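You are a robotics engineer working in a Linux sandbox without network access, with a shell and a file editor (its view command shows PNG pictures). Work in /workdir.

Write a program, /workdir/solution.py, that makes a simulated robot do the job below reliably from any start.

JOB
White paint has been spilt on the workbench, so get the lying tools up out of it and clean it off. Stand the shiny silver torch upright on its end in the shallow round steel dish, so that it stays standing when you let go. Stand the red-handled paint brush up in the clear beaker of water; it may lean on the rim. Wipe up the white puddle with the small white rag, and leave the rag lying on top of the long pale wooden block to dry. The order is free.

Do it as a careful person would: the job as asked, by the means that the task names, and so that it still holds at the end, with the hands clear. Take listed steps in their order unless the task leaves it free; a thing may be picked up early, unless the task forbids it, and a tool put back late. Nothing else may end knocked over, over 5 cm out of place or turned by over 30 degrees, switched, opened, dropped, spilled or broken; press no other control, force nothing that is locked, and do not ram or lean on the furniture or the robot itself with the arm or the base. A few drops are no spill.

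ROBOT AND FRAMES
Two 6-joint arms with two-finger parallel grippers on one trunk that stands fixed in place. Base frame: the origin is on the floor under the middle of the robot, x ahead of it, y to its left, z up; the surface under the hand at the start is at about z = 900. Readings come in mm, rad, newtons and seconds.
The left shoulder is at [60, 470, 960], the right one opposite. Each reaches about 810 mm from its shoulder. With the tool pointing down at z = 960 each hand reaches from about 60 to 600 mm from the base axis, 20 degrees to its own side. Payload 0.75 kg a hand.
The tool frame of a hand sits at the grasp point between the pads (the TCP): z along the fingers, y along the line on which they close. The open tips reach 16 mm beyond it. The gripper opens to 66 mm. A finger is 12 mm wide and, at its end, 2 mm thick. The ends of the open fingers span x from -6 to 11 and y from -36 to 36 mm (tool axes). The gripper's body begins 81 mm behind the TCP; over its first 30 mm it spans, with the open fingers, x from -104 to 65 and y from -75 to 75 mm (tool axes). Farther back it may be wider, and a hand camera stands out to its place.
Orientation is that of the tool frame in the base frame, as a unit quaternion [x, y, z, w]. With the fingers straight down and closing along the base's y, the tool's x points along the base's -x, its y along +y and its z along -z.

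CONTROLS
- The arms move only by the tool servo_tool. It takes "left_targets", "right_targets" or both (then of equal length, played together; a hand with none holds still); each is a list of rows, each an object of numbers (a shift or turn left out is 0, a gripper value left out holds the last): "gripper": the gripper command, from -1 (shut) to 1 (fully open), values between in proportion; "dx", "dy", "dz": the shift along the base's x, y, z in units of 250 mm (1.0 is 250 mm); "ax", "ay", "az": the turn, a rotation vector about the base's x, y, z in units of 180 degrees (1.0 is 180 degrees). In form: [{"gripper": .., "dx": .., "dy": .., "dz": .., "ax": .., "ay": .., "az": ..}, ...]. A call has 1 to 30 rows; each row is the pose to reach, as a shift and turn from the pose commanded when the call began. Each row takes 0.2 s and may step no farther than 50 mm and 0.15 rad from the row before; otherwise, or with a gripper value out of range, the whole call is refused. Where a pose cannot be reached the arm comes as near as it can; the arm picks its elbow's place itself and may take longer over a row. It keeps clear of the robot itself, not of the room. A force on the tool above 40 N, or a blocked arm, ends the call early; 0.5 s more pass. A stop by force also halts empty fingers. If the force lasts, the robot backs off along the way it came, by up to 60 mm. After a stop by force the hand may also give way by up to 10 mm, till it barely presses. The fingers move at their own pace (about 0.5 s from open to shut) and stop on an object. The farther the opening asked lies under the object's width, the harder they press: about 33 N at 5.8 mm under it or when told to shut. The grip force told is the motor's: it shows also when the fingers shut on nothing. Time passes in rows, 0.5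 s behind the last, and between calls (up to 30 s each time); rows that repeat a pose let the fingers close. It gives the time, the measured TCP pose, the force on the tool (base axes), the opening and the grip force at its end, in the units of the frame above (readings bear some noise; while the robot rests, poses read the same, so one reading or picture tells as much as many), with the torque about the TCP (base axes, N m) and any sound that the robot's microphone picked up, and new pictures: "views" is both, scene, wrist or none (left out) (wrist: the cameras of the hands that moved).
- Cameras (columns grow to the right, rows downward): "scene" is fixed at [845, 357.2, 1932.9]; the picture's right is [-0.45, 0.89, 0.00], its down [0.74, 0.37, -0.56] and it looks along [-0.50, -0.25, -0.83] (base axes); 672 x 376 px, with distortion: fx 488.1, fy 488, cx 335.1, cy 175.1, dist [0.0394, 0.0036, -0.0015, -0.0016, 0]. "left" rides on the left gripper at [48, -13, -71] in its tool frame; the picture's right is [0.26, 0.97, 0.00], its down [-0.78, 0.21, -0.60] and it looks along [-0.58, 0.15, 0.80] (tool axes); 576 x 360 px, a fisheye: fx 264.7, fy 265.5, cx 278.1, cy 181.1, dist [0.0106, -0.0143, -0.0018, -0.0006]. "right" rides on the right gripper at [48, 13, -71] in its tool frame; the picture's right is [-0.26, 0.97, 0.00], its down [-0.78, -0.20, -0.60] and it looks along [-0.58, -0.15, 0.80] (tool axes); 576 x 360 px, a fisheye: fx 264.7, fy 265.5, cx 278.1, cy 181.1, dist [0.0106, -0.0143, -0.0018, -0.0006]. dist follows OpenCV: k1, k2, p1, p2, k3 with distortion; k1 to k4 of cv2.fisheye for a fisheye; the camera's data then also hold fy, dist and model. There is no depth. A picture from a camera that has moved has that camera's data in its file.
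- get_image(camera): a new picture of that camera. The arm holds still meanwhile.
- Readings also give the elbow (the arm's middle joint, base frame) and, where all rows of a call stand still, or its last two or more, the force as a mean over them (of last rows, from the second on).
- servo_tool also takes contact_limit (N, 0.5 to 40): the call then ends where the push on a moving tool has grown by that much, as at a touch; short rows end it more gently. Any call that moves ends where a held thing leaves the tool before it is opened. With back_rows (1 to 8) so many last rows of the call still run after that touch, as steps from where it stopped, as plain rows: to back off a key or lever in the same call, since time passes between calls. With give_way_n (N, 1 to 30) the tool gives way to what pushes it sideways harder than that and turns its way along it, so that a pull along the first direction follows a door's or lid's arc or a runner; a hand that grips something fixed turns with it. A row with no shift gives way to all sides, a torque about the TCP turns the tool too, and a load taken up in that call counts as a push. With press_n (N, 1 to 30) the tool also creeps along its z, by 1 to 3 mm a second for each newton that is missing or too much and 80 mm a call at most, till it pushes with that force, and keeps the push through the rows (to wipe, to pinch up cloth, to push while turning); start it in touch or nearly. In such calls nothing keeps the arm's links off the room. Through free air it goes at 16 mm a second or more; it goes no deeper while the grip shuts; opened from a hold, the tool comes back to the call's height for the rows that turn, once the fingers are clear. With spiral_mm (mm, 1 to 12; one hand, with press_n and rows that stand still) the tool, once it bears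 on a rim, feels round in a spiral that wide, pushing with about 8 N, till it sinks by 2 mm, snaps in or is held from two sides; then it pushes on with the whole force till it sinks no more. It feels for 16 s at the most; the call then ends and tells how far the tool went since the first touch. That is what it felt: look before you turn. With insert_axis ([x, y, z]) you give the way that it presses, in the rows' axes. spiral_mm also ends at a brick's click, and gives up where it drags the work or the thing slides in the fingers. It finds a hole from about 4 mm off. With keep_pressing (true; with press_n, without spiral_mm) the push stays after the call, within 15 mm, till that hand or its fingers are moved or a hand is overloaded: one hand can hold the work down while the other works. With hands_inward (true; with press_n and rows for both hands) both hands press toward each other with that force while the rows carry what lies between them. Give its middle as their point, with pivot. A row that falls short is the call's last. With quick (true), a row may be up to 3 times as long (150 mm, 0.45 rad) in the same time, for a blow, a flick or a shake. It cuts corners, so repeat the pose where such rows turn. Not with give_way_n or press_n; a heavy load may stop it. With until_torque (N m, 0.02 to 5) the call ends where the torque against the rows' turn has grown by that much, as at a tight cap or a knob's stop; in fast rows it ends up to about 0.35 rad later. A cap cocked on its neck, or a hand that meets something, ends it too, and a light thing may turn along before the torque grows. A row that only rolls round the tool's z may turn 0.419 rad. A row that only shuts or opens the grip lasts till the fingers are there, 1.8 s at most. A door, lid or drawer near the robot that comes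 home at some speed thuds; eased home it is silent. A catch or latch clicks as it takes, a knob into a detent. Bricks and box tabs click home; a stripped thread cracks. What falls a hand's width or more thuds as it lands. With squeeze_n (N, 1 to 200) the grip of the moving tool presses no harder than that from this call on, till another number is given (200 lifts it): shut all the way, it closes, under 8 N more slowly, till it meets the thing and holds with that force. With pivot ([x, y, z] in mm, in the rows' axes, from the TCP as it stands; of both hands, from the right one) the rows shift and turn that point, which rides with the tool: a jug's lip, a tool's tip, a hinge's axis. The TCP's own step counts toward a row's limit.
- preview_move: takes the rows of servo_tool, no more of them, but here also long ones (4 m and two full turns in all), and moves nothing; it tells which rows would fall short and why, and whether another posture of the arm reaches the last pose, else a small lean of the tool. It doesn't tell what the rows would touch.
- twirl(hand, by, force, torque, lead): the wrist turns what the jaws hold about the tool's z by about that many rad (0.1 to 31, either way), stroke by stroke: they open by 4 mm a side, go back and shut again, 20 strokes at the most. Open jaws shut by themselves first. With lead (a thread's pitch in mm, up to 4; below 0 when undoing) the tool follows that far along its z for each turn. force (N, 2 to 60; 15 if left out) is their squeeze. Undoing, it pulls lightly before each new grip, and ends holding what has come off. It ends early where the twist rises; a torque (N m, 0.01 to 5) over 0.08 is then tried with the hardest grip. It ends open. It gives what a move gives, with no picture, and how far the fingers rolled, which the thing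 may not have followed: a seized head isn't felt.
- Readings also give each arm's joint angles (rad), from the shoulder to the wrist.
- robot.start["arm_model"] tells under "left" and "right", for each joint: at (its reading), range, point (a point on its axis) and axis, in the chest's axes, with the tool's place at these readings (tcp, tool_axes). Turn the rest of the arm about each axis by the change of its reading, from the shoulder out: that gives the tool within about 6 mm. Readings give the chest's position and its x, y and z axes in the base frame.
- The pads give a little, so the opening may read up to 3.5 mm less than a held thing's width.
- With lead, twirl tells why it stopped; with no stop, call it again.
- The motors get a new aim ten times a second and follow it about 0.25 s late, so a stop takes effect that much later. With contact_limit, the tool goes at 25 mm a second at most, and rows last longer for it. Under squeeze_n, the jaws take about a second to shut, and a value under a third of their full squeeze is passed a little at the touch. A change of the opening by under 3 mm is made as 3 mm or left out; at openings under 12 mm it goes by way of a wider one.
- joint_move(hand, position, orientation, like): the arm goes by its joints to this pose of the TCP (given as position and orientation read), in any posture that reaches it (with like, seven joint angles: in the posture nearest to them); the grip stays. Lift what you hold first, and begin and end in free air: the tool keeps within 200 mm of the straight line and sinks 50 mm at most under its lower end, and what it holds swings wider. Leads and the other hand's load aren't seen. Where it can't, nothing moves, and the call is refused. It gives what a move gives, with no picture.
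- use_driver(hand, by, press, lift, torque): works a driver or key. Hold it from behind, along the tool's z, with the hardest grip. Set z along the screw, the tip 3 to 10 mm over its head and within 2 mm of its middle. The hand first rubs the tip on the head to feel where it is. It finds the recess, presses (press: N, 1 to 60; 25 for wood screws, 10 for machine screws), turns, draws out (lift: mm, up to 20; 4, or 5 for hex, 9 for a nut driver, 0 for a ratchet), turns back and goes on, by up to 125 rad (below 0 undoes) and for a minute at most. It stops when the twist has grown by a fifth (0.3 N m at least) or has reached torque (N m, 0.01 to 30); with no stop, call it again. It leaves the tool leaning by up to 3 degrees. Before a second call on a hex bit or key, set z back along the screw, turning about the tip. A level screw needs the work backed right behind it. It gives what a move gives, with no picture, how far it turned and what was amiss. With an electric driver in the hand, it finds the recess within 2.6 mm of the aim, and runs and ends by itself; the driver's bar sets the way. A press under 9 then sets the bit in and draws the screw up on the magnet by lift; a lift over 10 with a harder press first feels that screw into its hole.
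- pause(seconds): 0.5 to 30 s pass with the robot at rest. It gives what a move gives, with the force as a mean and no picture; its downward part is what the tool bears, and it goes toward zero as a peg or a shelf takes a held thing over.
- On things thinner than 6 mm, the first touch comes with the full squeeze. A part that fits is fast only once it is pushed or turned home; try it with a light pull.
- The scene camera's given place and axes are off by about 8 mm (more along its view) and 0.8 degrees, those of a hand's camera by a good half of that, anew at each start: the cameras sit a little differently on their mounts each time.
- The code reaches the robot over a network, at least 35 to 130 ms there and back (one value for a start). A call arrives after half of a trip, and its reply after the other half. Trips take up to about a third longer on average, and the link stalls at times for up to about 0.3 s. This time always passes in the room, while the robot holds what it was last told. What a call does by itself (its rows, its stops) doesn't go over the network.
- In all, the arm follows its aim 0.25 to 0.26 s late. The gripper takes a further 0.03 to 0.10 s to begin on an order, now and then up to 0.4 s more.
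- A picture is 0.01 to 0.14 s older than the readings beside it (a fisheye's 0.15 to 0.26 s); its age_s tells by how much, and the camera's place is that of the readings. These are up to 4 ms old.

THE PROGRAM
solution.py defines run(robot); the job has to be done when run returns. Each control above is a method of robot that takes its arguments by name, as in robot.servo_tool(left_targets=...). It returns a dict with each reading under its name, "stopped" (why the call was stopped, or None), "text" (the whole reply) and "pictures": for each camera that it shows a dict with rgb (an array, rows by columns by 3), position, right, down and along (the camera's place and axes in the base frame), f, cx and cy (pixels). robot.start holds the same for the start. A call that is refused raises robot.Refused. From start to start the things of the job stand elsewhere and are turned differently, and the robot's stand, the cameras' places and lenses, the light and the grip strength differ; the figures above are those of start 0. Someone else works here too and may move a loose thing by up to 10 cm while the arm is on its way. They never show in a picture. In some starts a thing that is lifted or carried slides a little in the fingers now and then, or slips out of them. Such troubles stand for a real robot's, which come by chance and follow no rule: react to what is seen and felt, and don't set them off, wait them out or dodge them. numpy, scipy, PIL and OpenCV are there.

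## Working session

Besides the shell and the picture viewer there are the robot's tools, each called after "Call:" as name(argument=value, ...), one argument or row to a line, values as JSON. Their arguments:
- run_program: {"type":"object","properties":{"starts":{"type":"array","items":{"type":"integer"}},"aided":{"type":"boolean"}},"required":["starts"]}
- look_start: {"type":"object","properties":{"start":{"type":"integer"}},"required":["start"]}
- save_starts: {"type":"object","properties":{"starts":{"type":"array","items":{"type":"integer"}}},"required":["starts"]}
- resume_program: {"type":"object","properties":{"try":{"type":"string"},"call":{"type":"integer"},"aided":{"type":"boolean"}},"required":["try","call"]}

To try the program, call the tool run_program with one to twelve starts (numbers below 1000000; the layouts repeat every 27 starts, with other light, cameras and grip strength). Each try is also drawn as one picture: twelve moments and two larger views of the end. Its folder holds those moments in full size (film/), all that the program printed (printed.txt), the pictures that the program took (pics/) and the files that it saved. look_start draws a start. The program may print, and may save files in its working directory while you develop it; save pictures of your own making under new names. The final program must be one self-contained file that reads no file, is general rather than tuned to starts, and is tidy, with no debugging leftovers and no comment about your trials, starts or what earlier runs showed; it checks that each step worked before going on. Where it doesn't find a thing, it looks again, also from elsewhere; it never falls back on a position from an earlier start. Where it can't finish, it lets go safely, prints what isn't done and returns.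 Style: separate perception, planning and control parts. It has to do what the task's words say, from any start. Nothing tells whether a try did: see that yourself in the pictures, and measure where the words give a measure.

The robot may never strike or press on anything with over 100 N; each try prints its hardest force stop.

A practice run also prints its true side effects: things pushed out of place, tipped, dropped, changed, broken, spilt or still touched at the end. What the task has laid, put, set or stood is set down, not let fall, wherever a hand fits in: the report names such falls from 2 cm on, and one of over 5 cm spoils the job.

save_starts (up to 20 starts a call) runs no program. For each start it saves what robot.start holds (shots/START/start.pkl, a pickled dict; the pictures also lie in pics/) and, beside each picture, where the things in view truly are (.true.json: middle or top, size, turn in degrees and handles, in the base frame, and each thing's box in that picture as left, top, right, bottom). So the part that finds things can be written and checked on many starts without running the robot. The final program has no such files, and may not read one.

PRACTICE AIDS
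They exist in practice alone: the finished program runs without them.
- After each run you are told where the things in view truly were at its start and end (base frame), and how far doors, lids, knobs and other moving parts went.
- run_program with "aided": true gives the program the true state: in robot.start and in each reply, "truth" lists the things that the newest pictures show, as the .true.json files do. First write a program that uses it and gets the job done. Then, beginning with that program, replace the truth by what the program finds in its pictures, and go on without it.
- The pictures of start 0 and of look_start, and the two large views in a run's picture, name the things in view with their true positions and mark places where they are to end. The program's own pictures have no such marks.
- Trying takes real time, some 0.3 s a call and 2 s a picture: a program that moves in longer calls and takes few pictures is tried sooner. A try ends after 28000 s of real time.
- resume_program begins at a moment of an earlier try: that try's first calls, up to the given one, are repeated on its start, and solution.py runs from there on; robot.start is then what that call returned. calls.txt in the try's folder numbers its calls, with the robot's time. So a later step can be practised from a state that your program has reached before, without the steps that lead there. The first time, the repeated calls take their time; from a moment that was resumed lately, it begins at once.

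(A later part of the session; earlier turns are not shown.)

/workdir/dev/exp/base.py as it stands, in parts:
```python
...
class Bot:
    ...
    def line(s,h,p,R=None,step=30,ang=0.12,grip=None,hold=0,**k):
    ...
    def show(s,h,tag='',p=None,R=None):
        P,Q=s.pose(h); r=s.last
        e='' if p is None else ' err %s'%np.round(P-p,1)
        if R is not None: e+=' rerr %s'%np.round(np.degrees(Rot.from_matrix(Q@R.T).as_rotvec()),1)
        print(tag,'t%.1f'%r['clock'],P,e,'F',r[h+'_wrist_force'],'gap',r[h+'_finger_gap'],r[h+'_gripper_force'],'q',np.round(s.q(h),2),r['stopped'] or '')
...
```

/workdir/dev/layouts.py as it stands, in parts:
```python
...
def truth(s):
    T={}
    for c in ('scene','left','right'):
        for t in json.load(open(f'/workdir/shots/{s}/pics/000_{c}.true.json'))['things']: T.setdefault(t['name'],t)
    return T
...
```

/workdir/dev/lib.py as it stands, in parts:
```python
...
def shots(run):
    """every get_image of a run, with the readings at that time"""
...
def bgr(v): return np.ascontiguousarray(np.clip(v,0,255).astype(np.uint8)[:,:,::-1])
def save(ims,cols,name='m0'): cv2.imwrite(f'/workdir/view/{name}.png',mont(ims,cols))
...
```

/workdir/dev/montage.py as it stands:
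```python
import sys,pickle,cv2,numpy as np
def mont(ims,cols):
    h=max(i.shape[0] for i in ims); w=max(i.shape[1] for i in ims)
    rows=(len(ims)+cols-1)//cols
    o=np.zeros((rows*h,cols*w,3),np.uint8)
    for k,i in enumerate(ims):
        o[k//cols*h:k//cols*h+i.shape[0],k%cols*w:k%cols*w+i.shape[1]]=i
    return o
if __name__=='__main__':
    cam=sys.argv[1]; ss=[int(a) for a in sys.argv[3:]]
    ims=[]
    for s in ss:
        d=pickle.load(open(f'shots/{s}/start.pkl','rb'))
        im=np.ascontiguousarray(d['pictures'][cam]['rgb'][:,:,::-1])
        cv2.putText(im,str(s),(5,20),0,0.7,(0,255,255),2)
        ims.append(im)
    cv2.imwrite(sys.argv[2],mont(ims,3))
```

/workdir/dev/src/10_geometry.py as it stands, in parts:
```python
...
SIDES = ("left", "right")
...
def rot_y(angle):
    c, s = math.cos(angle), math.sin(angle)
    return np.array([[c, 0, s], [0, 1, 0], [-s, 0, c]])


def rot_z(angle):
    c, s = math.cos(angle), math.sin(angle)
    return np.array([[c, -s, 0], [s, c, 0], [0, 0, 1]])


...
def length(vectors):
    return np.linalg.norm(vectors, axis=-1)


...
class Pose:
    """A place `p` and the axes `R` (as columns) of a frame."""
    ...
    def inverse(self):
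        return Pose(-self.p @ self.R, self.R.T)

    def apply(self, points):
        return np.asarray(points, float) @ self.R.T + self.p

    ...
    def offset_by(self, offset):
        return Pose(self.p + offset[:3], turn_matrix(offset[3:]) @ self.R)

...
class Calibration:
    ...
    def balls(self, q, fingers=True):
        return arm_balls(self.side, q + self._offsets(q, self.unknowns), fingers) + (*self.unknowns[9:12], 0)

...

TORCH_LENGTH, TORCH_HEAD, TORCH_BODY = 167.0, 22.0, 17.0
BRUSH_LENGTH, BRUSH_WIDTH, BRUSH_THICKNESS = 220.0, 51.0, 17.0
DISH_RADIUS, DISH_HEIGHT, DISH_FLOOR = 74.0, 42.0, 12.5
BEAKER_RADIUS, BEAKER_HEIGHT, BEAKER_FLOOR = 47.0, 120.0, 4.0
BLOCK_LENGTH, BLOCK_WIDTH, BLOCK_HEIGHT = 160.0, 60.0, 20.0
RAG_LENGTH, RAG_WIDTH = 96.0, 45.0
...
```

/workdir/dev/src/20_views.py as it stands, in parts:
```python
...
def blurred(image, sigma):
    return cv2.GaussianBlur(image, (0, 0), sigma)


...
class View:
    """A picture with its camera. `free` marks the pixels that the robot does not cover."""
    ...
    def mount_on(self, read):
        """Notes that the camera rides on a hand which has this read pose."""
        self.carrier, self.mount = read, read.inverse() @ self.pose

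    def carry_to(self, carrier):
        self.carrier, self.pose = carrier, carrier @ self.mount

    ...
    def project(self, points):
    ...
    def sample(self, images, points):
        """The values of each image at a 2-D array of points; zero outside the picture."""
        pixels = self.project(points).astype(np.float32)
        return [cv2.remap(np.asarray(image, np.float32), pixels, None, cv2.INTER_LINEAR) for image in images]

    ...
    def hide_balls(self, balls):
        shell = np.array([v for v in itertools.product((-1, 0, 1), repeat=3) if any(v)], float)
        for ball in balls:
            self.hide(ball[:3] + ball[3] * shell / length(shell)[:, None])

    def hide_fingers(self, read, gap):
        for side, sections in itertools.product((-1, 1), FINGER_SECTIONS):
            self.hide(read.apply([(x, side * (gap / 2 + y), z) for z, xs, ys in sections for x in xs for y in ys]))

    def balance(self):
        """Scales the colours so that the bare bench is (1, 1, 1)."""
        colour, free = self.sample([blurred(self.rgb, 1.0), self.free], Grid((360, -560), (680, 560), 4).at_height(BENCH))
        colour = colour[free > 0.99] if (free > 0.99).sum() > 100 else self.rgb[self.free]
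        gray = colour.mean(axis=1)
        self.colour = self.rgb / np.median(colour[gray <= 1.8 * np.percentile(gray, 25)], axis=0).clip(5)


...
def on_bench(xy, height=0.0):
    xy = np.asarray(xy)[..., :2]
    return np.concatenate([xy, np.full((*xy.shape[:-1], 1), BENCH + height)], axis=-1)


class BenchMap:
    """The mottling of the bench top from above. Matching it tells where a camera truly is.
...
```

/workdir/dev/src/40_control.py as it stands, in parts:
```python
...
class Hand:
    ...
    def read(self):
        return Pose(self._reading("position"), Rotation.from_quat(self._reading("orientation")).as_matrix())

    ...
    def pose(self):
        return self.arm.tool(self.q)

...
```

Call:
resume_program(
  try="018_start4",
  call=126,
  aided=true,
)

```text
start 4: the program ran to its end; ended at 340 s after 76 calls; force stops 0; side effects: rag is still touched; picture: runs/023_start4/film.png
truly, at the start (base frame, mm): torch middle [360.0, 228.0, 922.0], turned -86.0 degrees; steel parts dish middle [587.0, 100.0, 921.0], turned 78.0 degrees; paint brush middle [410.0, -408.0, 908.0], turned 89.0 degrees; water beaker middle [519.0, -62.0, 960.0], turned 93.0 degrees; white rag middle [545.0, 241.0, 903.0], its own corners [[492.0, 257.0, 903.0], [564.0, 193.0, 903.0], [597.0, 223.0, 903.0], [525.0, 287.0, 903.0]], 100% lying open; maple offcut middle [437.0, 415.0, 910.0], turned 54.0 degrees; guitar neck middle [154.0, -771.0, 992.0], turned -21.0 degrees; inner neck holder bar middle [209.0, -807.0, 1020.0], turned to -0.0 degrees (shut 0.0, open 110.0); sanding block middle [578.0, -539.0, 910.0], turned -42.0 degrees; sixth tuning peg middle [-14.0, -662.0, 975.0], turned to 0.0 degrees (shut 0.0, open 360.0); high E guitar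 string middle [274.0, -824.0, 944.0]; B guitar string middle [250.0, -821.0, 941.0]; outer neck holder bar middle [45.0, -746.0, 980.0], turned to 0.6 degrees (shut 0.0, open 110.0); G guitar string middle [232.0, -815.0, 933.0]; D guitar string middle [227.0, -820.0, 930.0]; A guitar string middle [232.0, -833.0, 932.0]
truly, at the end (base frame, mm): torch middle [568.0, 97.0, 996.0], turned -12.0 degrees; steel parts dish middle [587.0, 100.0, 921.0], turned 79.0 degrees; paint brush middle [410.0, -408.0, 908.0], turned 89.0 degrees; water beaker middle [519.0, -62.0, 960.0], turned 93.0 degrees; white rag middle [361.0, 82.0, 1008.0], its own corners [[342.0, 116.0, 1010.0], [341.0, 65.0, 993.0], [377.0, 59.0, 974.0], [374.0, 103.0, 1002.0]], 43% lying open; maple offcut middle [437.0, 415.0, 910.0], turned 54.0 degrees; pliers middle [622.0, -120.0, 908.0], turned -98.0 degrees; cleaner start key middle [763.0, 105.0, 940.0], slid to -0.0 (shut 0.0, open 2.0); cross screwdriver middle [730.0, -120.0, 915.0], turned -84.0 degrees
truly, parts that move: inner neck holder bar turns from 0 (shut) to 110 (open) degrees: -0 at the start, -0 to -0 on the way, -0 at the end; sixth tuning peg turns from 0 (shut) to 360 (open) degrees: 0 at the start, 0 to 0 on the way, 0 at the end; outer neck holder bar turns from 0 (shut) to 110 (open) degrees: 0.6 at the start, 0.6 to 0.6 on the way, 0.6 at the end; cleaner start key slides from 0 (shut) to 2 (open) mm: -0 at the start, -0 to -0 on the way, -0 at the end
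P0 [301.6 -53.1 984.3] [[-0.2  1.   0.2]
 [ 0.7  0.3 -0.6]
 [-0.6 -0.  -0.8]] 10.5 0.9
base t 200.5 white 1245.5 film 1502.5 [363.6 -84.6] 10.5 1.6
laid t 216.4 white 285.75 film 3720.25 [355.7 -78.6] 66.1 0.0
laid30 t 248.6 white 193.5 film 3673.0 [352.1 -81.8] 66.1 0.0
rag [365.0, -105.0, 905.0] [[ 337.  -70.  903.]
 [ 355. -141.  903.]
 [ 392. -139.  903.]
 [ 377.  -66.  903.]] [ 365. -105.  905.]
10.060438418643002
10.8 0.3
lifted t 269.7 white 943.5 film 1312.5 [362.6 -82.7] 10.8 0.8
laid t 286.2 white 1398.75 film 3183.75 [361.7 -68. ] 65.8 0.1
laid30 t 318.4 white 1686.75 film 2867.0 [362.  -69.2] 65.8 0.0
rag [358.0, -85.0, 904.0] [[ 331.  -43.  903.]
 [ 345. -109.  902.]
 [ 387. -110.  903.]
 [ 373.  -42.  903.]] [358. -85. 904.]
9.646304780993432
9.1 0.6
lifted t 340.3 white 871.75 film 1416.0 [360.9 -82.9] 10.1 1.2
```

```bash
cd /workdir && python - <<'E'
import cv2,sys,glob
sys.path.insert(0,'dev')
from montage import mont
r=sorted(glob.glob('runs/*'))[-1]
ims=[cv2.imread(f)[:,30:430] for f in sorted(glob.glob(r+'/o*.png'))]
cv2.imwrite('view/m0.png',mont(ims,4))
E
```

```text
(no output)
```

View /workdir/view/m0.png

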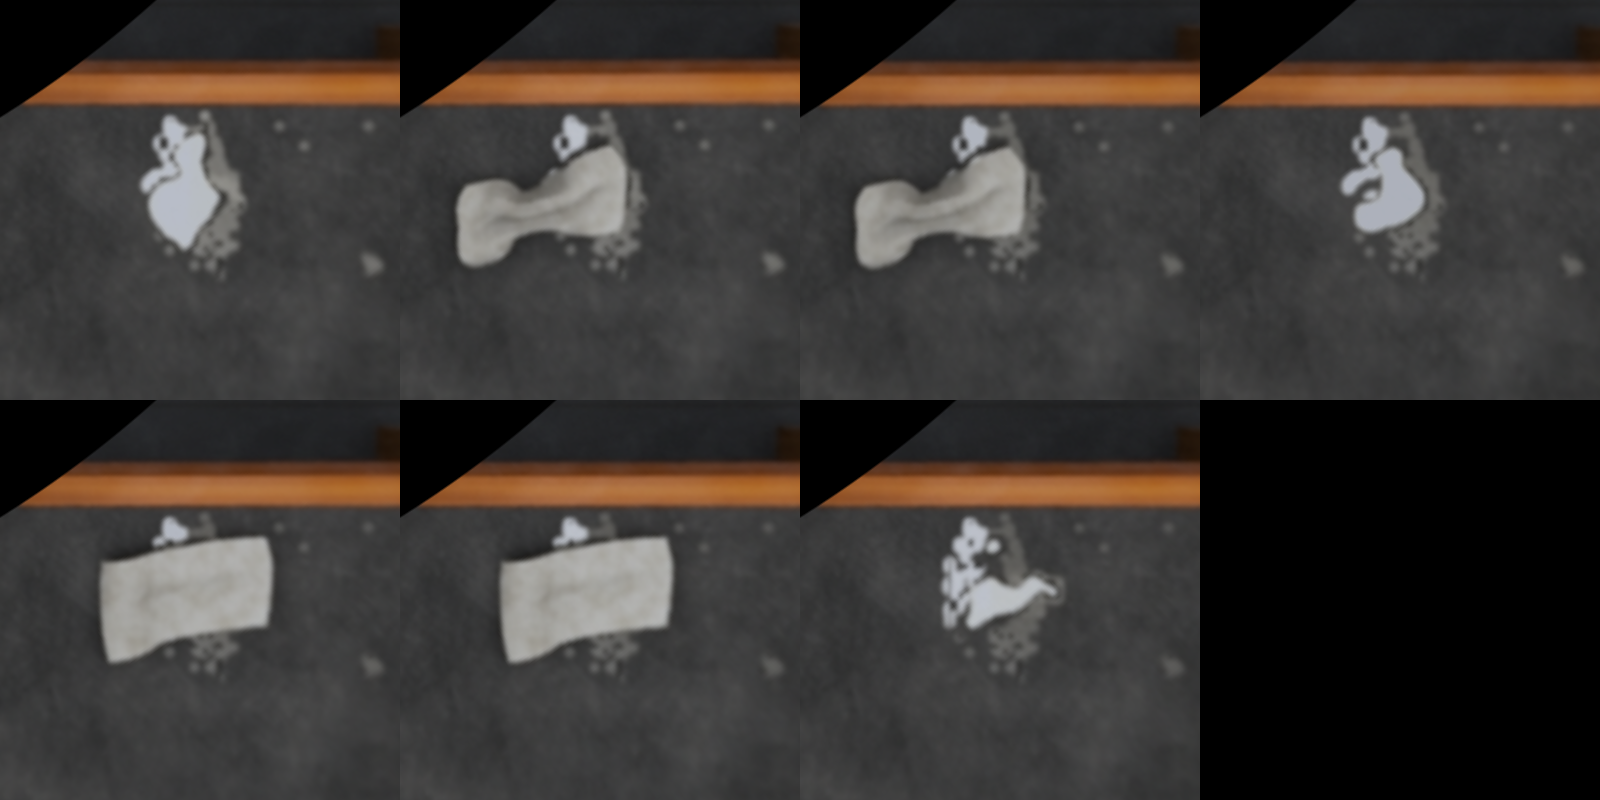

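```bash
cd /workdir
cat > dev/t7.py <<'E'
exec(open('/workdir/dev/lib.py').read())
for run in ('runs/016_start3','runs/018_start4'):
    last={}
    for s in shots(run):
        for n in s.seen:
            c=np.array(s.truth[n]['centre'])
            if n in last and length(c-last[n])>2 and (n in('block','dish','beaker') or (c[2]<925 and last[n][2]<925)): print(run,s.i,s.t,s.notes,n,last[n],c,'hand',s.hands['left'].read.p)
            last[n]=c
exec(open('/workdir/dev/layouts.py').read().split('if __name__')[0])
E
python dev/t7.py 2>&1 | head -60; cat dev/layouts.py
```

```text
runs/016_start3 25 28.7 look torch torch [392. 215. 922.] [386. 145. 922.] hand [366.2 175.4 995.5]
runs/016_start3 96 115.6 shut rag rag [545. 241. 903.] [544. 240. 907.] hand [549.5 244.1 921.7]
runs/016_start3 184 251.3 obs seat False beaker [481. -70. 960.] [468. -72. 961.] hand [ 263.7  201.1 1188.1]
runs/018_start4 35 38.8 shut torch torch [360. 228. 922.] [353. 226. 923.] hand [350.  250.1 914.3]
runs/018_start4 92 109.3 shut rag rag [545. 241. 903.] [542. 238. 907.] hand [535.6 231.4 916.2]
runs/018_start4 145 215.4 away rag block [437. 415. 910.] [428. 421. 910.] hand [433.3 427.3 996.8]
runs/018_start4 171 247.8 shut brush brush [ 410. -408.  908.] [ 408. -407.  909.] hand [ 291.1  200.7 1196.3]
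runs/018_start4 174 251.3  brush [ 408. -407.  909.] [ 408. -413.  908.] hand [ 290.6  201.  1196.2]
import json,pickle,math
import numpy as np
def truth(s):
    T={}
    for c in ('scene','left','right'):
        for t in json.load(open(f'/workdir/shots/{s}/pics/000_{c}.true.json'))['things']: T.setdefault(t['name'],t)
    return T
if __name__=='__main__':
    for s in range(27):
        T=truth(s); o='%2d'%s
        for n in ['torch','steel parts dish','paint brush','water beaker','white rag','maple offcut']:
            t=T.get(n); o+=' | -' if t is None else ' | %3d %4d'%tuple(t['centre'][:2])+(' %4d'%t['yaw'] if n in('torch','paint brush','maple offcut') else '')
        print(o)
    for s in (0,2):
        for n,t in truth(s).items():
            if 'string' in n or 'screw' in n and 'driver' not in n: continue
            if s==0 or n not in truth(0): print(s,n,t.get('centre'),t.get('size'),t.get('yaw'))
    print(truth(0)['torch'],truth(0)['paint brush'],truth(0)['steel parts dish'],truth(0)['water beaker'])
```

```bash
cd /workdir && python - <<'E'
import cv2,sys,glob
sys.path.insert(0,'dev')
from montage import mont
r='runs/018_start4/pics/'
ims=[cv2.imread(r+n) for n in ['028_left.png','036_left.png','043_left.png','050_left.png','059_left.png','074_left.png','062_right.png','081_right.png','084_left.png']]
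cv2.imwrite('view/m0.png',mont(ims,3))
E
python dev/layouts.py | head -27
```

```text
 0 | 336   98  -74 | 525   92 | 343 -238  171 | 453 -102 | 495  241 | 374  509  -11
 1 | 395  132  108 | 609   85 | 381 -341   66 | 473 -156 | 545  241 | 384  408    1
 2 | 314  272   82 | 495   85 | 362 -384  130 | 456  -91 | 495  241 | 302  467  -59
 3 | 392  215   65 | 619   94 | 406 -328  -57 | 481  -70 | 545  241 | 351  403   54
 4 | 360  228  -86 | 587  100 | 410 -408   89 | 519  -62 | 545  241 | 437  415   54
 5 | 419  308  -39 | 624  102 | 467 -388  144 | 528  -65 | 595  241 | 465  504  -88
 6 | 350  219  -61 | 583   84 | 507 -318    3 | 487 -168 | 545  241 | 367  425 -133
 7 | 306  202  -73 | 537   92 | 468 -320  -72 | 450  -85 | 495  241 | 385  381   -7
 8 | 395  229  153 | 610   93 | 405 -251 -149 | 495  -81 | 545  241 | 396  426 -136
 9 | 378  138   56 | 540   80 | 402 -330  144 | 480 -158 | 545  241 | 369  304  163
10 | 343  169 -160 | 490   30 | 420 -308  -71 | 452 -110 | 495  191 | 368  436  156
11 | 402  181  118 | 670   91 | 415 -264  -56 | 536  -94 | 595  241 | 505  466   92
12 | 364  115   91 | 540   80 | 533 -339  115 | 495  -79 | 545  241 | 353  505   70
13 | 377  313    2 | 541  110 | 545 -342 -120 | 488  -65 | 545  241 | 355  492   80
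14 | 389  179   39 | 636   98 | 382 -374   11 | 505 -151 | 545  241 | 448  488   77
15 | 298  217 -123 | 552   38 | 391 -228    3 | 444 -113 | 495  191 | 389  425  124
16 | 434  257  127 | 634   44 | 526 -329  -75 | 536 -124 | 595  191 | 490  446   93
17 | 424  138   16 | 646   87 | 444 -400   87 | 547  -80 | 595  241 | 464  431   50
18 | 455  114  -89 | 598   99 | 428 -389  176 | 512 -140 | 545  241 | 390  522  -20
19 | 369   57  -88 | 490   30 | 421 -292   62 | 460 -120 | 495  191 | 321  304  -76
20 | 373  124   65 | 584   85 | 471 -291 -159 | 510 -140 | 545  241 | 461  395  174
21 | 358  144  -80 | 531   43 | 341 -449  165 | 429 -139 | 495  191 | 315  432   56
22 | 390  165  -79 | 574   86 | 565 -319   15 | 546  -74 | 595  241 | 415  471 -143
23 | 319  249  155 | 577   94 | 335 -325   -2 | 460  -70 | 495  241 | 362  436  -26
24 | 338  192  160 | 568  112 | 445 -305   72 | 438  -54 | 495  241 | 397  492 -119
25 | 386  137 -104 | 540   80 | 409 -293  108 | 518  -88 | 545  241 | 323  502   90
26 | 354  159  107 | 556   53 | 460 -375 -152 | 388 -209 | 495  191 | 392  454   87
```

View /workdir/view/m0.png

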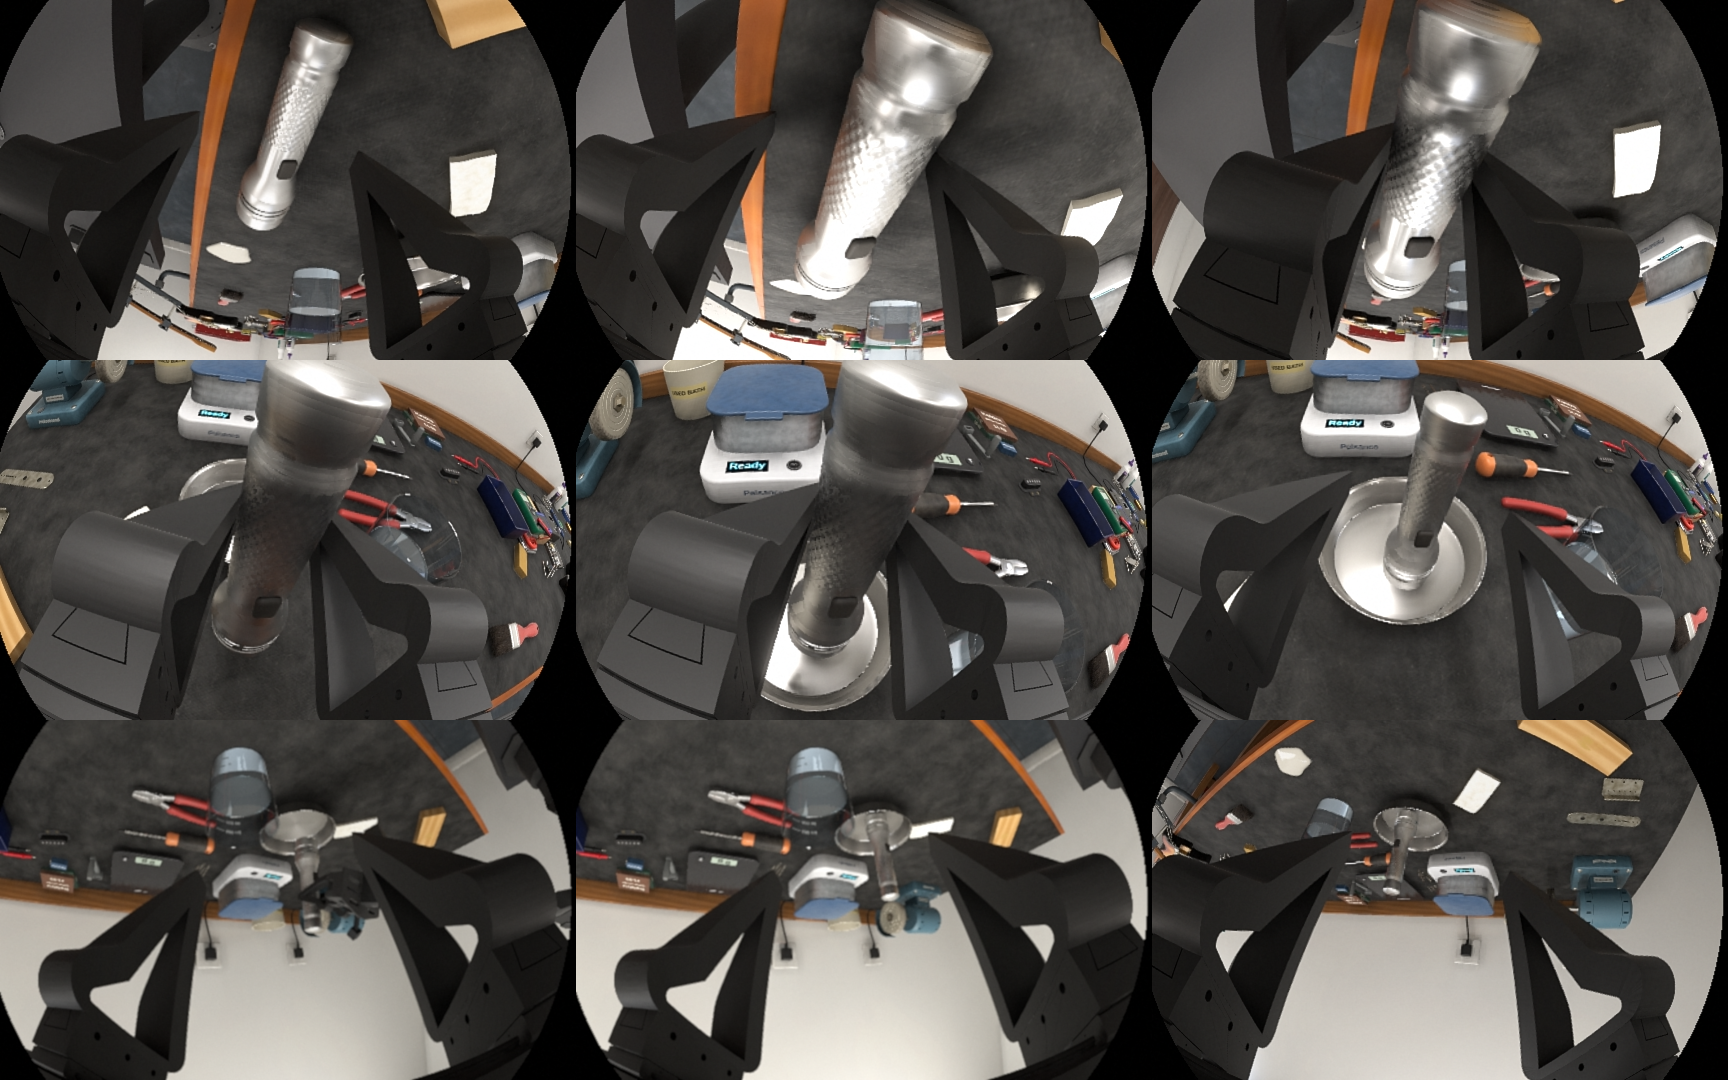

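```bash
cd /workdir && cat >> dev/lib.py <<'E'
def mkview(s):
    """the view as the program had it"""
    v=View(s.pic)
    for h in SIDES: s.hands[h].arm.unknowns=s.ex['unknowns'][h]
    if s.hand is not None:
        v.mount_on(s.hand.read); v.hide_fingers(s.hand.read,s.hand.gap); v.carry_to(Pose(*s.ex['pose'])@v.mount.inverse())
    else: v.pose=Pose(*s.ex['pose'])
    for h in s.hands.values():
        if h is not s.hand: v.hide_balls(h.arm.balls(h.q)+(0,0,0,8))
    v.balance(); return v
E
cat > dev/t8.py <<'E'
exec(open('/workdir/dev/lib.py').read())
ims=[]
for s in shots('runs/018_start4'):
    for n,z in (('torch',918.5),('brush',908.5)):
        if s.notes in('look '+n,'above '+n):
            v=mkview(s); t=s.truth[n]; P=Pose((*t['centre'][:2],z),rot_z(math.radians(t['yaw'])))
            a,b=np.meshgrid(np.arange(-120,120,0.28),np.arange(-36,36,0.28))
            pts=P.apply(np.dstack([a,b,0*a])); o=bgr(v.sample([v.rgb],pts)[0])
            for x in range(-120,120,10):
                X=int((x+120)/0.28); cv2.line(o,(X,0),(X,8),(0,255,255)); cv2.line(o,(X,124),(X,133),(0,255,0))
                if x%20==0: cv2.putText(o,str(x),(X-10,22),0,0.4,(0,255,255))
            for y in range(-30,31,10):
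                Y=int((y+36)/0.28)
                for x in range(-120,120,10): cv2.circle(o,(int((x+120)/0.28),Y),1,(0,255,0),-1)
            ims.append(o); print(n,P.inverse().apply(v.pose.p),t)
save(ims,2)
E
python dev/t8.py
```

```text
torch [-117.6  -14.4  123.9] {'name': 'torch', 'centre': [360.0, 228.0, 922.0], 'size': [167.0, 44.0, 44.0], 'yaw': -86.0, 'tilt': 0, 'foot_top_z': [900.0, 944.0], 'handles': [[358.0, 251.0, 918.0]]}
torch [-92.5 -11.8  98.1] {'name': 'torch', 'centre': [360.0, 228.0, 922.0], 'size': [167.0, 44.0, 44.0], 'yaw': -86.0, 'tilt': 0, 'foot_top_z': [900.0, 944.0], 'handles': [[358.0, 251.0, 918.0]]}
brush [-138.7   15.9  151.9] {'name': 'paint brush', 'centre': [410.0, -408.0, 908.0], 'size': [220.0, 51.0, 17.0], 'yaw': 89.0, 'tilt': 0, 'foot_top_z': [900.0, 917.0], 'handles': [[409.0, -472.0, 908.0]]}
brush [-111.5   16.1  124.6] {'name': 'paint brush', 'centre': [410.0, -408.0, 908.0], 'size': [220.0, 51.0, 17.0], 'yaw': 89.0, 'tilt': 0, 'foot_top_z': [900.0, 917.0], 'handles': [[409.0, -472.0, 908.0]]}
```

View /workdir/view/m0.png

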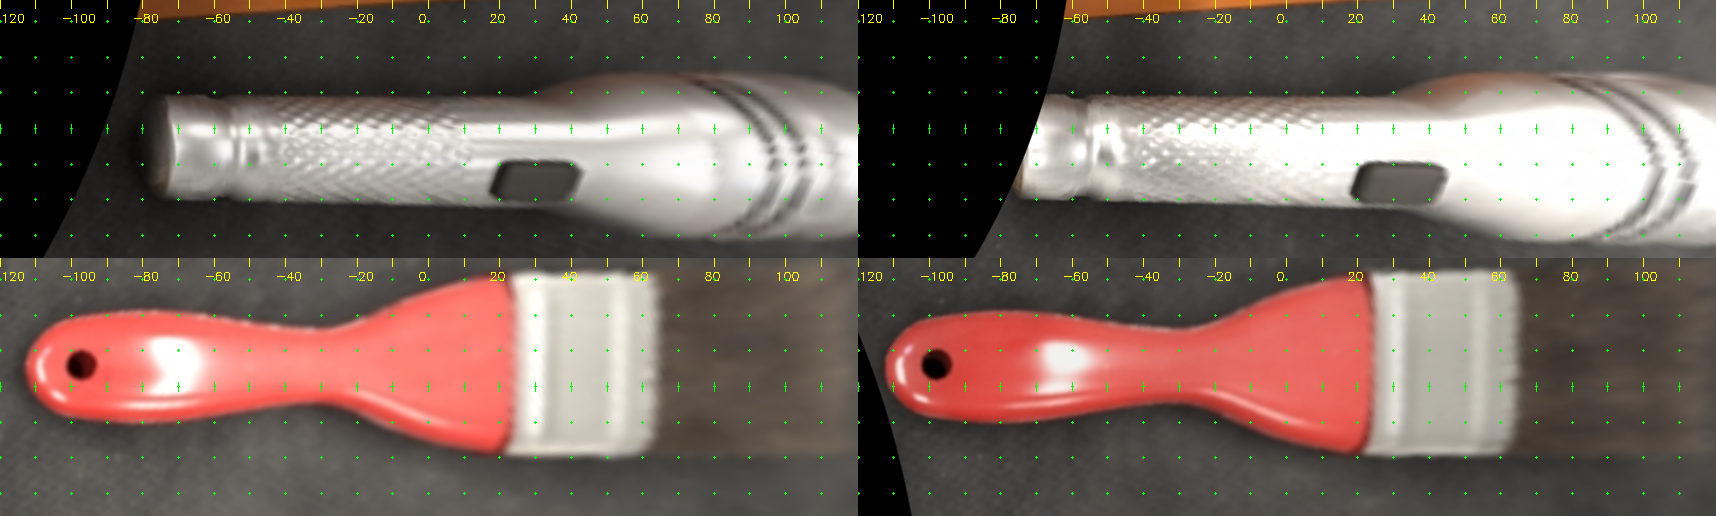

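```bash
cd /workdir
cat > dev/src/25_shapes.py <<'E'


# ======================================================================================
# Perception: finding things by their shapes
# ======================================================================================

def ramp(values, low, high):
    return np.clip((values - low) / (high - low), 0, 1)


class Clues:
    """What each pixel of a view tells: the direction of an edge, and how well it fits some tints."""

    def __init__(self, view):
        self.view, self.cache = view, {}
        shade = np.log(blurred(view.colour, 0.8) + 0.2)
        red, green, blue = np.moveaxis(shade, -1, 0)
        across, down = (cv2.Sobel(shade, cv2.CV_32F, *order, scale=1 / 8) for order in ((1, 0), (0, 1)))
        xx, xy, yy = ((a * b).mean(axis=2) for a, b in ((across, across), (across, down), (down, down)))
        strongest = cv2.dilate(xx + yy, np.ones((5, 5))) + 0.03 ** 2
        self.layers = {
            "edge": np.dstack([yy - xx, -2 * xy]) / strongest[..., None],
            "pale": ramp(shade.min(axis=2), 0.45, 0.8) * ramp(np.ptp(shade, axis=2), 0.35, 0.2),
            "red": ramp(red - green - np.maximum(green - blue, 0), 0.15, 0.4),
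            "wood": ramp(red - blue, 0.15, 0.3) * ramp(red - green, 0.42, 0.3) * ramp(green, 0.45, 0.7),
            "blue": ramp(blue - red, 0.03, 0.15),
            "free": np.ones_like(red)}

    def at(self, layer, pixels, blur):
        if (layer, blur) not in self.cache:
            self.cache[layer, blur] = blurred((self.layers[layer].T * self.view.free.T).T.copy(), blur)
        return cv2.remap(self.cache[layer, blur], pixels.astype(np.float32), None, cv2.INTER_LINEAR)


def ring(x, width, thickness, count, faces=0):
    """Edge points around an oval section. With `faces` (+1 or -1), the body hides those on its far side."""
    angles = np.linspace(0, 2 * math.pi, count, endpoint=False)
    cos, sin, zero = np.cos(angles), np.sin(angles), np.zeros(count)
    return np.column_stack([zero + x, width * cos, thickness * sin, zero, -width * sin, thickness * cos,
                            zero + faces, abs(faces) * cos, abs(faces) * sin])


def straight(start, end, count):
    """Edge points along a line."""
    points = np.linspace(start, end, count + 2)[1:-1]
    return np.column_stack([points, np.tile(np.subtract(end, start), (count, 1)), np.zeros((count, 3))])


def rectangle(half_x, half_y, z):
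    corners = [(-half_x, -half_y, z), (half_x, -half_y, z), (half_x, half_y, z), (-half_x, half_y, z)]
    return np.vstack([straight(corners[i - 1], corners[i], 10 if i % 2 else 4) for i in range(4)])


def spots(xs, ys, z=0.0):
    return np.array([(x, y, z) for x in xs for y in ys], float)


def circle_spots(radius, count):
    """Points around the x axis."""
    return ring(0, radius, radius, count)[:, :3]


class Shape:
    """How a thing looks, in its own frame.

    edges: rows of a point, the edge's direction there, and the side from which it can be seen.
    sections: rows of (x, half width, half thickness) of a rounded body, whose outline counts as edges.
    patches: (tint, weight, points); a negative weight asks for the tint to be absent.
    """

    def __init__(self, edges=None, sections=None, patches=(), edge_weight=1.0):
        self.edges = np.zeros((0, 9)) if edges is None else np.vstack(edges)
        self.sections = np.zeros((0, 2, 3))
        if sections is not None:
            known = np.array(sections, float)
            xs = np.linspace(known[0, 0], known[-1, 0], math.ceil(np.ptp(known[:, 0]) / 9) + 1)
            rows = np.column_stack([np.interp(xs, known[:, 0], column) for column in known.T])
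            self.sections = np.stack([(rows[:-1] + rows[1:]) / 2, rows[1:]], axis=1)
        self.patches, self.edge_weight = patches, edge_weight * (edges is not None)
        self.total_weight = self.edge_weight + sum(weight for _, weight, _ in patches if weight > 0)

    def _outline(self, eyes):
        """For each camera place: edge points, a second point along each edge, and which ones show."""
        points, along, faces = np.split(self.edges, 3, axis=1)
        towards = eyes[:, None] - points
        shows = ((towards * faces)[..., 0] >= 0) | ((towards * faces)[..., 1:].sum(axis=-1) >= 0)
        pairs = [np.broadcast_to(np.stack([points, points + along / length(along)[:, None]], axis=1),
                                 (len(eyes), len(points), 2, 3))]
        x, width, thickness = np.moveaxis(self.sections, -1, 0)
        y, z = eyes[:, 1, None, None] / width, eyes[:, 2, None, None] / thickness
        distance = np.hypot(y, z)
        for sign in (-1, 1):
            angle = np.arctan2(z, y) + sign * np.arccos(1 / np.maximum(distance, 1))
            pairs.append(np.stack([x + 0 * angle, width * np.cos(angle), thickness * np.sin(angle)], axis=-1))
            shows = np.hstack([shows, distance[..., 0] > 1.2])
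        pairs = np.concatenate(pairs, axis=1)
        return pairs[:, :, 0], pairs[:, :, 1], shows

    def match(self, clues, places, axes, blur):
        """How well the shape fits the views in each of many poses, from 0 to 1. `blur` is in mm."""
        weights = np.array([self.edge_weight] + [weight for _, weight, _ in self.patches])
        found, seen = np.zeros((2, len(places), len(weights)))
        for clue in clues:
            view = clue.view
            blur_pixels = max(1.0, round(2 * blur * view.focal[0] / np.median(length(places - view.pose.p))) / 2)
            near = np.flatnonzero(clue.at("free", view.project(places[None]), 30.0)[0] > 0.03)
            for part in np.array_split(near, len(near) // 2000 + 1) if len(near) else ():
                def pixels(points):
                    return view.project(points @ axes[part].transpose(0, 2, 1) + places[part, None])

                if self.edge_weight:
                    points, beyond, shows = self._outline(((view.pose.p - places[part])[:, None] @ axes[part])[:, 0])
                    at = pixels(points)
                    u, v = np.moveaxis(pixels(beyond) - at, -1, 0)
                    wanted = np.dstack([u * u - v * v, 2 * u * v]) / (u * u + v * v + 1e-9)[..., None]
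                    gain = math.sqrt(1 + blur_pixels ** 2)
                    found[part, 0] += gain * ((clue.at("edge", at, blur_pixels) * wanted).sum(axis=-1) * shows).mean(axis=1)
                    seen[part, 0] += (clue.at("free", at, blur_pixels) * shows).mean(axis=1)
                for k, (tint, _, points) in enumerate(self.patches, 1):
                    at = pixels(points)
                    found[part, k] += clue.at(tint, at, blur_pixels).mean(axis=1)
                    seen[part, k] += clue.at("free", at, blur_pixels).mean(axis=1)
        return found / np.maximum(seen, 0.6) @ weights / self.total_weight

    def fit(self, views, pose, moves, tries, coarse=4.0):
        """The best-fitting pose and its match.

        The poses tried first are `pose` moved by `tries` @ `moves`, where a move is a shift and a turn.
        The best few of them are then refined, from a blur of `coarse` mm downward.
        """
        clues = [Clues(view) for view in views]

        def match(steps, blur):
            offsets = steps.reshape(-1, len(moves)) @ moves
            axes = Rotation.from_rotvec(offsets[:, 3:]).as_matrix() @ pose.R
            return self.match(clues, pose.p + offsets[:, :3], axes, blur).reshape(steps.shape[:-1])

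        scores, leads = match(tries, coarse), []
        for _ in range(6):
            leads.append(tries[np.argmax(scores)])
            scores[np.abs(tries - leads[-1]).max(axis=1) < 1.5] = -math.inf
        leads, random = np.array(leads, float), np.random.default_rng(0)
        for stride, share in ((0.6, 1), (0.5, 1), (0.4, 0.5), (0.3, 0.5), (0.2, 0.25), (0.15, 0.25), (0.08, 0.25)):
            around = random.normal(0, stride, (1, 25 * len(moves), len(moves)))
            around[:, 0] = 0
            scores = match(leads[:, None] + around, coarse * share)
            leads += around[0, scores.argmax(axis=1)]
        best = scores.max(axis=1).argmax()
        return pose.offset_by(leads[best] @ moves), float(scores.max())


def lattice(*reaches):
    """All whole-numbered steps up to these reaches, either way."""
    return np.array(list(itertools.product(*(range(-reach, reach + 1) for reach in reaches))), float)


TORCH_OUTLINE = dict(
    edges=[ring(-83.5, 14.5, 14.5, 12, -1), ring(83.5, TORCH_HEAD, TORCH_HEAD, 16, 1)],
    sections=[(-83, 14.7, 14.7), (28, 15, 15), (58, TORCH_HEAD, TORCH_HEAD), (83, TORCH_HEAD, TORCH_HEAD)])
BRUSH_OUTLINE = dict(
    edges=[straight((x, -22, 7), (x, 22, 7), 4) for x in (16, 55)],
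    sections=[(-110, 3, 3), (-105, 9.5, 6), (-97, 13.5, 8), (-82, 15.7, 8.5), (-65, 14.8, 8.5), (-45, 11.5, 7),
              (-29, 10.2, 6.5), (-20, 12.5, 6.5), (-10, 18, 7), (0, 22, 7), (14, 25, 7), (105, 25.5, 7)])
BRUSH_HANDLE = np.vstack([spots(range(-88, -55, 10), (-7, 7)), spots((-45, -30, -15), (0,)), spots((0, 8), (-13, 0, 13))])

SHAPES = {
    "torch": Shape(**TORCH_OUTLINE, patches=[("pale", 1, spots(range(-72, 80, 12), (0,))),
                                             ("pale", -1, spots((-105, -60, -20, 20, 108), (-36, 36)))]),
    "raised torch": Shape(**TORCH_OUTLINE),
    "brush": Shape(**BRUSH_OUTLINE, patches=[("red", 1, BRUSH_HANDLE), ("pale", 0.4, spots((28, 44), (-15, 0, 15))),
                                             ("red", -1, spots((-125, -80, -35, 45, 80), (-28, 28)))]),
    "block": Shape([rectangle(BLOCK_LENGTH / 2, BLOCK_WIDTH / 2, BLOCK_HEIGHT / 2)],
                   patches=[("wood", 1, spots((-70, -55, 0, 55, 70), (-20, 0, 20), BLOCK_HEIGHT / 2))]),
    "rag": Shape([rectangle(RAG_LENGTH / 2, RAG_WIDTH / 2, 2)],
                 patches=[("pale", 1, spots(range(-36, 37, 12), (-12, 0, 12))),
                          ("pale", -1, np.vstack([spots((-30, 0, 30), (-34, 34)), spots((-62, 62), (-12, 12))]))]),
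    "dish": Shape([ring(-DISH_HEIGHT, DISH_RADIUS, DISH_RADIUS, 48)],
                  patches=[("pale", 0.3, circle_spots(40, 12) - (30, 0, 0))]),
    "beaker": Shape([ring(-BEAKER_HEIGHT, BEAKER_RADIUS, BEAKER_RADIUS, 28), ring(0, 44, 44, 28)],
                    [(-BEAKER_HEIGHT, 45, 45), (0, 45, 45)],
                    patches=[("blue", 0.4, circle_spots(25, 8) - (20, 0, 0))]),
    "puddle": Shape(patches=[("pale", 1, np.vstack([circle_spots(10, 4), circle_spots(26, 12)])),
                             ("pale", -2, circle_spots(55, 16))]),
}
E
python - <<'E'
import re
p='/workdir/dev/src/10_geometry.py'; s=open(p).read()
s=s.replace('TORCH_LENGTH, TORCH_HEAD, TORCH_BODY = 167.0, 22.0, 17.0','TORCH_LENGTH, TORCH_HEAD = 167.0, 22.0')
open(p,'w').write(s)
E
cat >> dev/lib.py <<'E'
DOWN=rot_y(math.pi/2)
def draw(img,view,shape,P,col=(0,255,0),k=1):
    eye=P.inverse().apply(view.pose.p)[None]
    if shape.edge_weight:
        a,b,sh=shape._outline(eye)
        for u in view.project(P.apply(a[0][sh[0]])): cv2.circle(img,(int((u[0]+.5)*k),int((u[1]+.5)*k)),1,col,-1)
    for t,w,pts in shape.patches:
        for u in view.project(P.apply(pts)): cv2.circle(img,(int((u[0]+.5)*k),int((u[1]+.5)*k)),1,(255,0,0) if w>0 else (255,0,255),-1)
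def crop(view,shape,P,half=100,size=340,extra=()):
    u=view.project(P.p); r=half*view.focal[0]/length(P.p-view.pose.p); k=size/2/r
    M=np.array([[k,0,size/2-k*u[0]],[0,k,size/2-k*u[1]]]); im=cv2.warpAffine(bgr(view.rgb*(0.6+0.4*view.free[...,None])),M,(size,size),flags=cv2.INTER_CUBIC)
    for shp,Q,col in ((shape,P,(0,255,0)),)+tuple(extra):
        eye=Q.inverse().apply(view.pose.p)[None]
        if shp.edge_weight:
            a,b,sh=shp._outline(eye); pts=a[0][sh[0]]
        else: pts=np.vstack([p for _,_,p in shp.patches])
        for w in view.project(Q.apply(pts)): cv2.circle(im,tuple(int(round(x)) for x in M@(*w,1)),1,col,-1)
    return im
def survey_views(run):
    """scene + hand views of the first survey, adjusted like the program does"""
    S=shots(run)[:5]; vs=[]
    for s in S:
        s.ex=dict(s.ex); vs.append(mkview(s))
    BenchMap(vs); return S,vs
E
cat > dev/t9.py <<'E'
exec(open('/workdir/dev/lib.py').read())
S,vs=survey_views('runs/018_start4'); T=S[-1].truth; ims=[]
for n in ('dish','beaker'):
    P=Pose(on_bench(np.array(T[n]['centre'])+(6,0,0)),DOWN)
    t=time.time(); Q,sc=SHAPES[n].fit(vs,P,np.array([[8,0,0,0,0,0],[0,8,0,0,0,0.]]),lattice(10,10)); print(n,T[n]['centre'],Q.p,sc,time.time()-t)
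    for v in (vs[0],vs[2],vs[4]): ims.append(crop(v,SHAPES[n],Q,150,500))
save(ims,3)
E
python dev/t9.py
```

```text
dish [587.0, 100.0, 921.0] [591.5  96.1 900. ] 0.6599718578191082 0.3940272331237793
beaker [519.0, -62.0, 960.0] [526.4 -66.6 900. ] 0.40478778444481656 0.4439866542816162
```

View /workdir/view/m0.png

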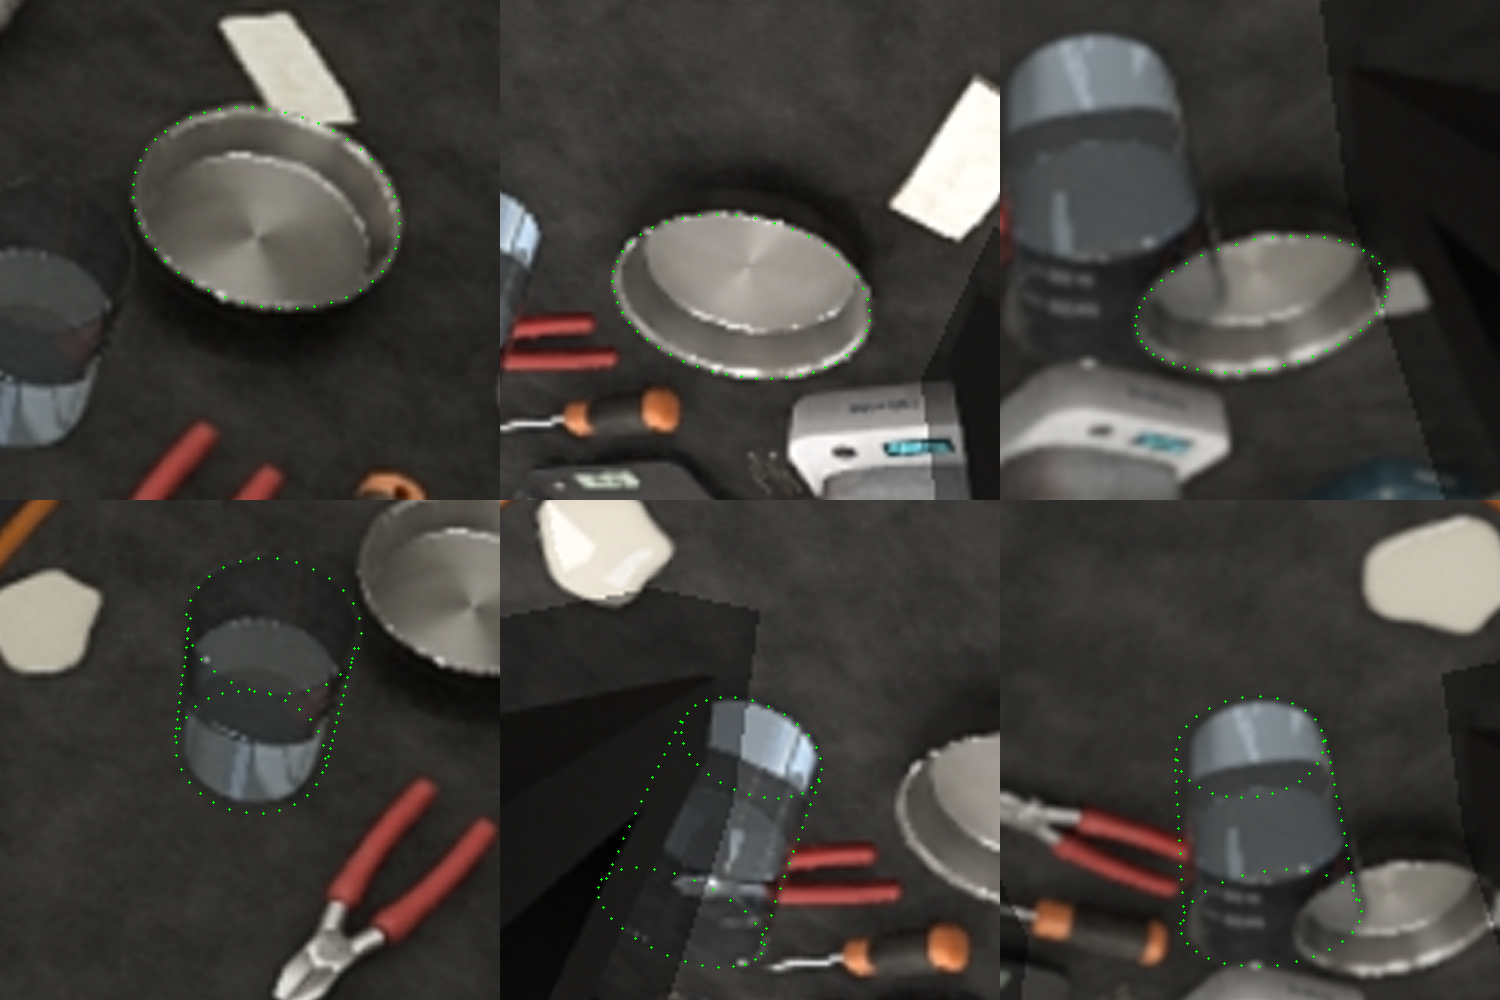

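```bash
cd /workdir && cat > dev/t9.py <<'E'
exec(open('/workdir/dev/lib.py').read())
ims=[]
for run in ('runs/018_start4',):
  S,vs=survey_views(run); T=S[-1].truth
  vs=vs+[mkview(s) for s in shots(run) if s.notes in('watch','watch check torch','check torch','away')]
  cl=[Clues(v) for v in vs]
  for n,zs,rs in (('dish',np.arange(0,50,1.5),np.arange(50,80,1.)),('beaker',np.arange(-4,130,2.),np.arange(32,52,1.))):
    P=Pose(on_bench(np.array(T[n]['centre'])+(5,-4,0)),DOWN)
    M=np.array([[Shape([ring(-z,r,r,48)]).match(cl,P.p[None],P.R[None],1.0)[0] for r in rs] for z in zs])
    mx=cv2.dilate(M,np.ones((5,5)))
    for i,j in np.argwhere((M==mx)&(M>0.15)): print(n,'z',zs[i],'r',rs[j],round(M[i,j],2))
ims=[]
for k in range(0,24):
    st=pickle.load(open(f'shots/{k}/start.pkl','rb')); v=View(st['pictures']['scene'])
    t=[t for t in json.load(open(f'shots/{k}/pics/000_scene.true.json'))['things'] if t['name']=='water beaker']
    if t: ims.append(crop(v,Shape(patches=[('pale',1,np.zeros((1,3)))]),Pose(t[0]['centre']),100,210))
save(ims,8)
E
python dev/t9.py
```

```text
dish z 3.0 r 74.0 0.35
dish z 13.5 r 63.0 0.34
dish z 21.0 r 57.0 0.33
dish z 21.0 r 72.0 0.17
dish z 28.5 r 79.0 0.24
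dish z 40.5 r 76.0 0.57
beaker z 0.0 r 39.0 0.4
beaker z 68.0 r 44.0 0.42
beaker z 118.0 r 47.0 0.16
```

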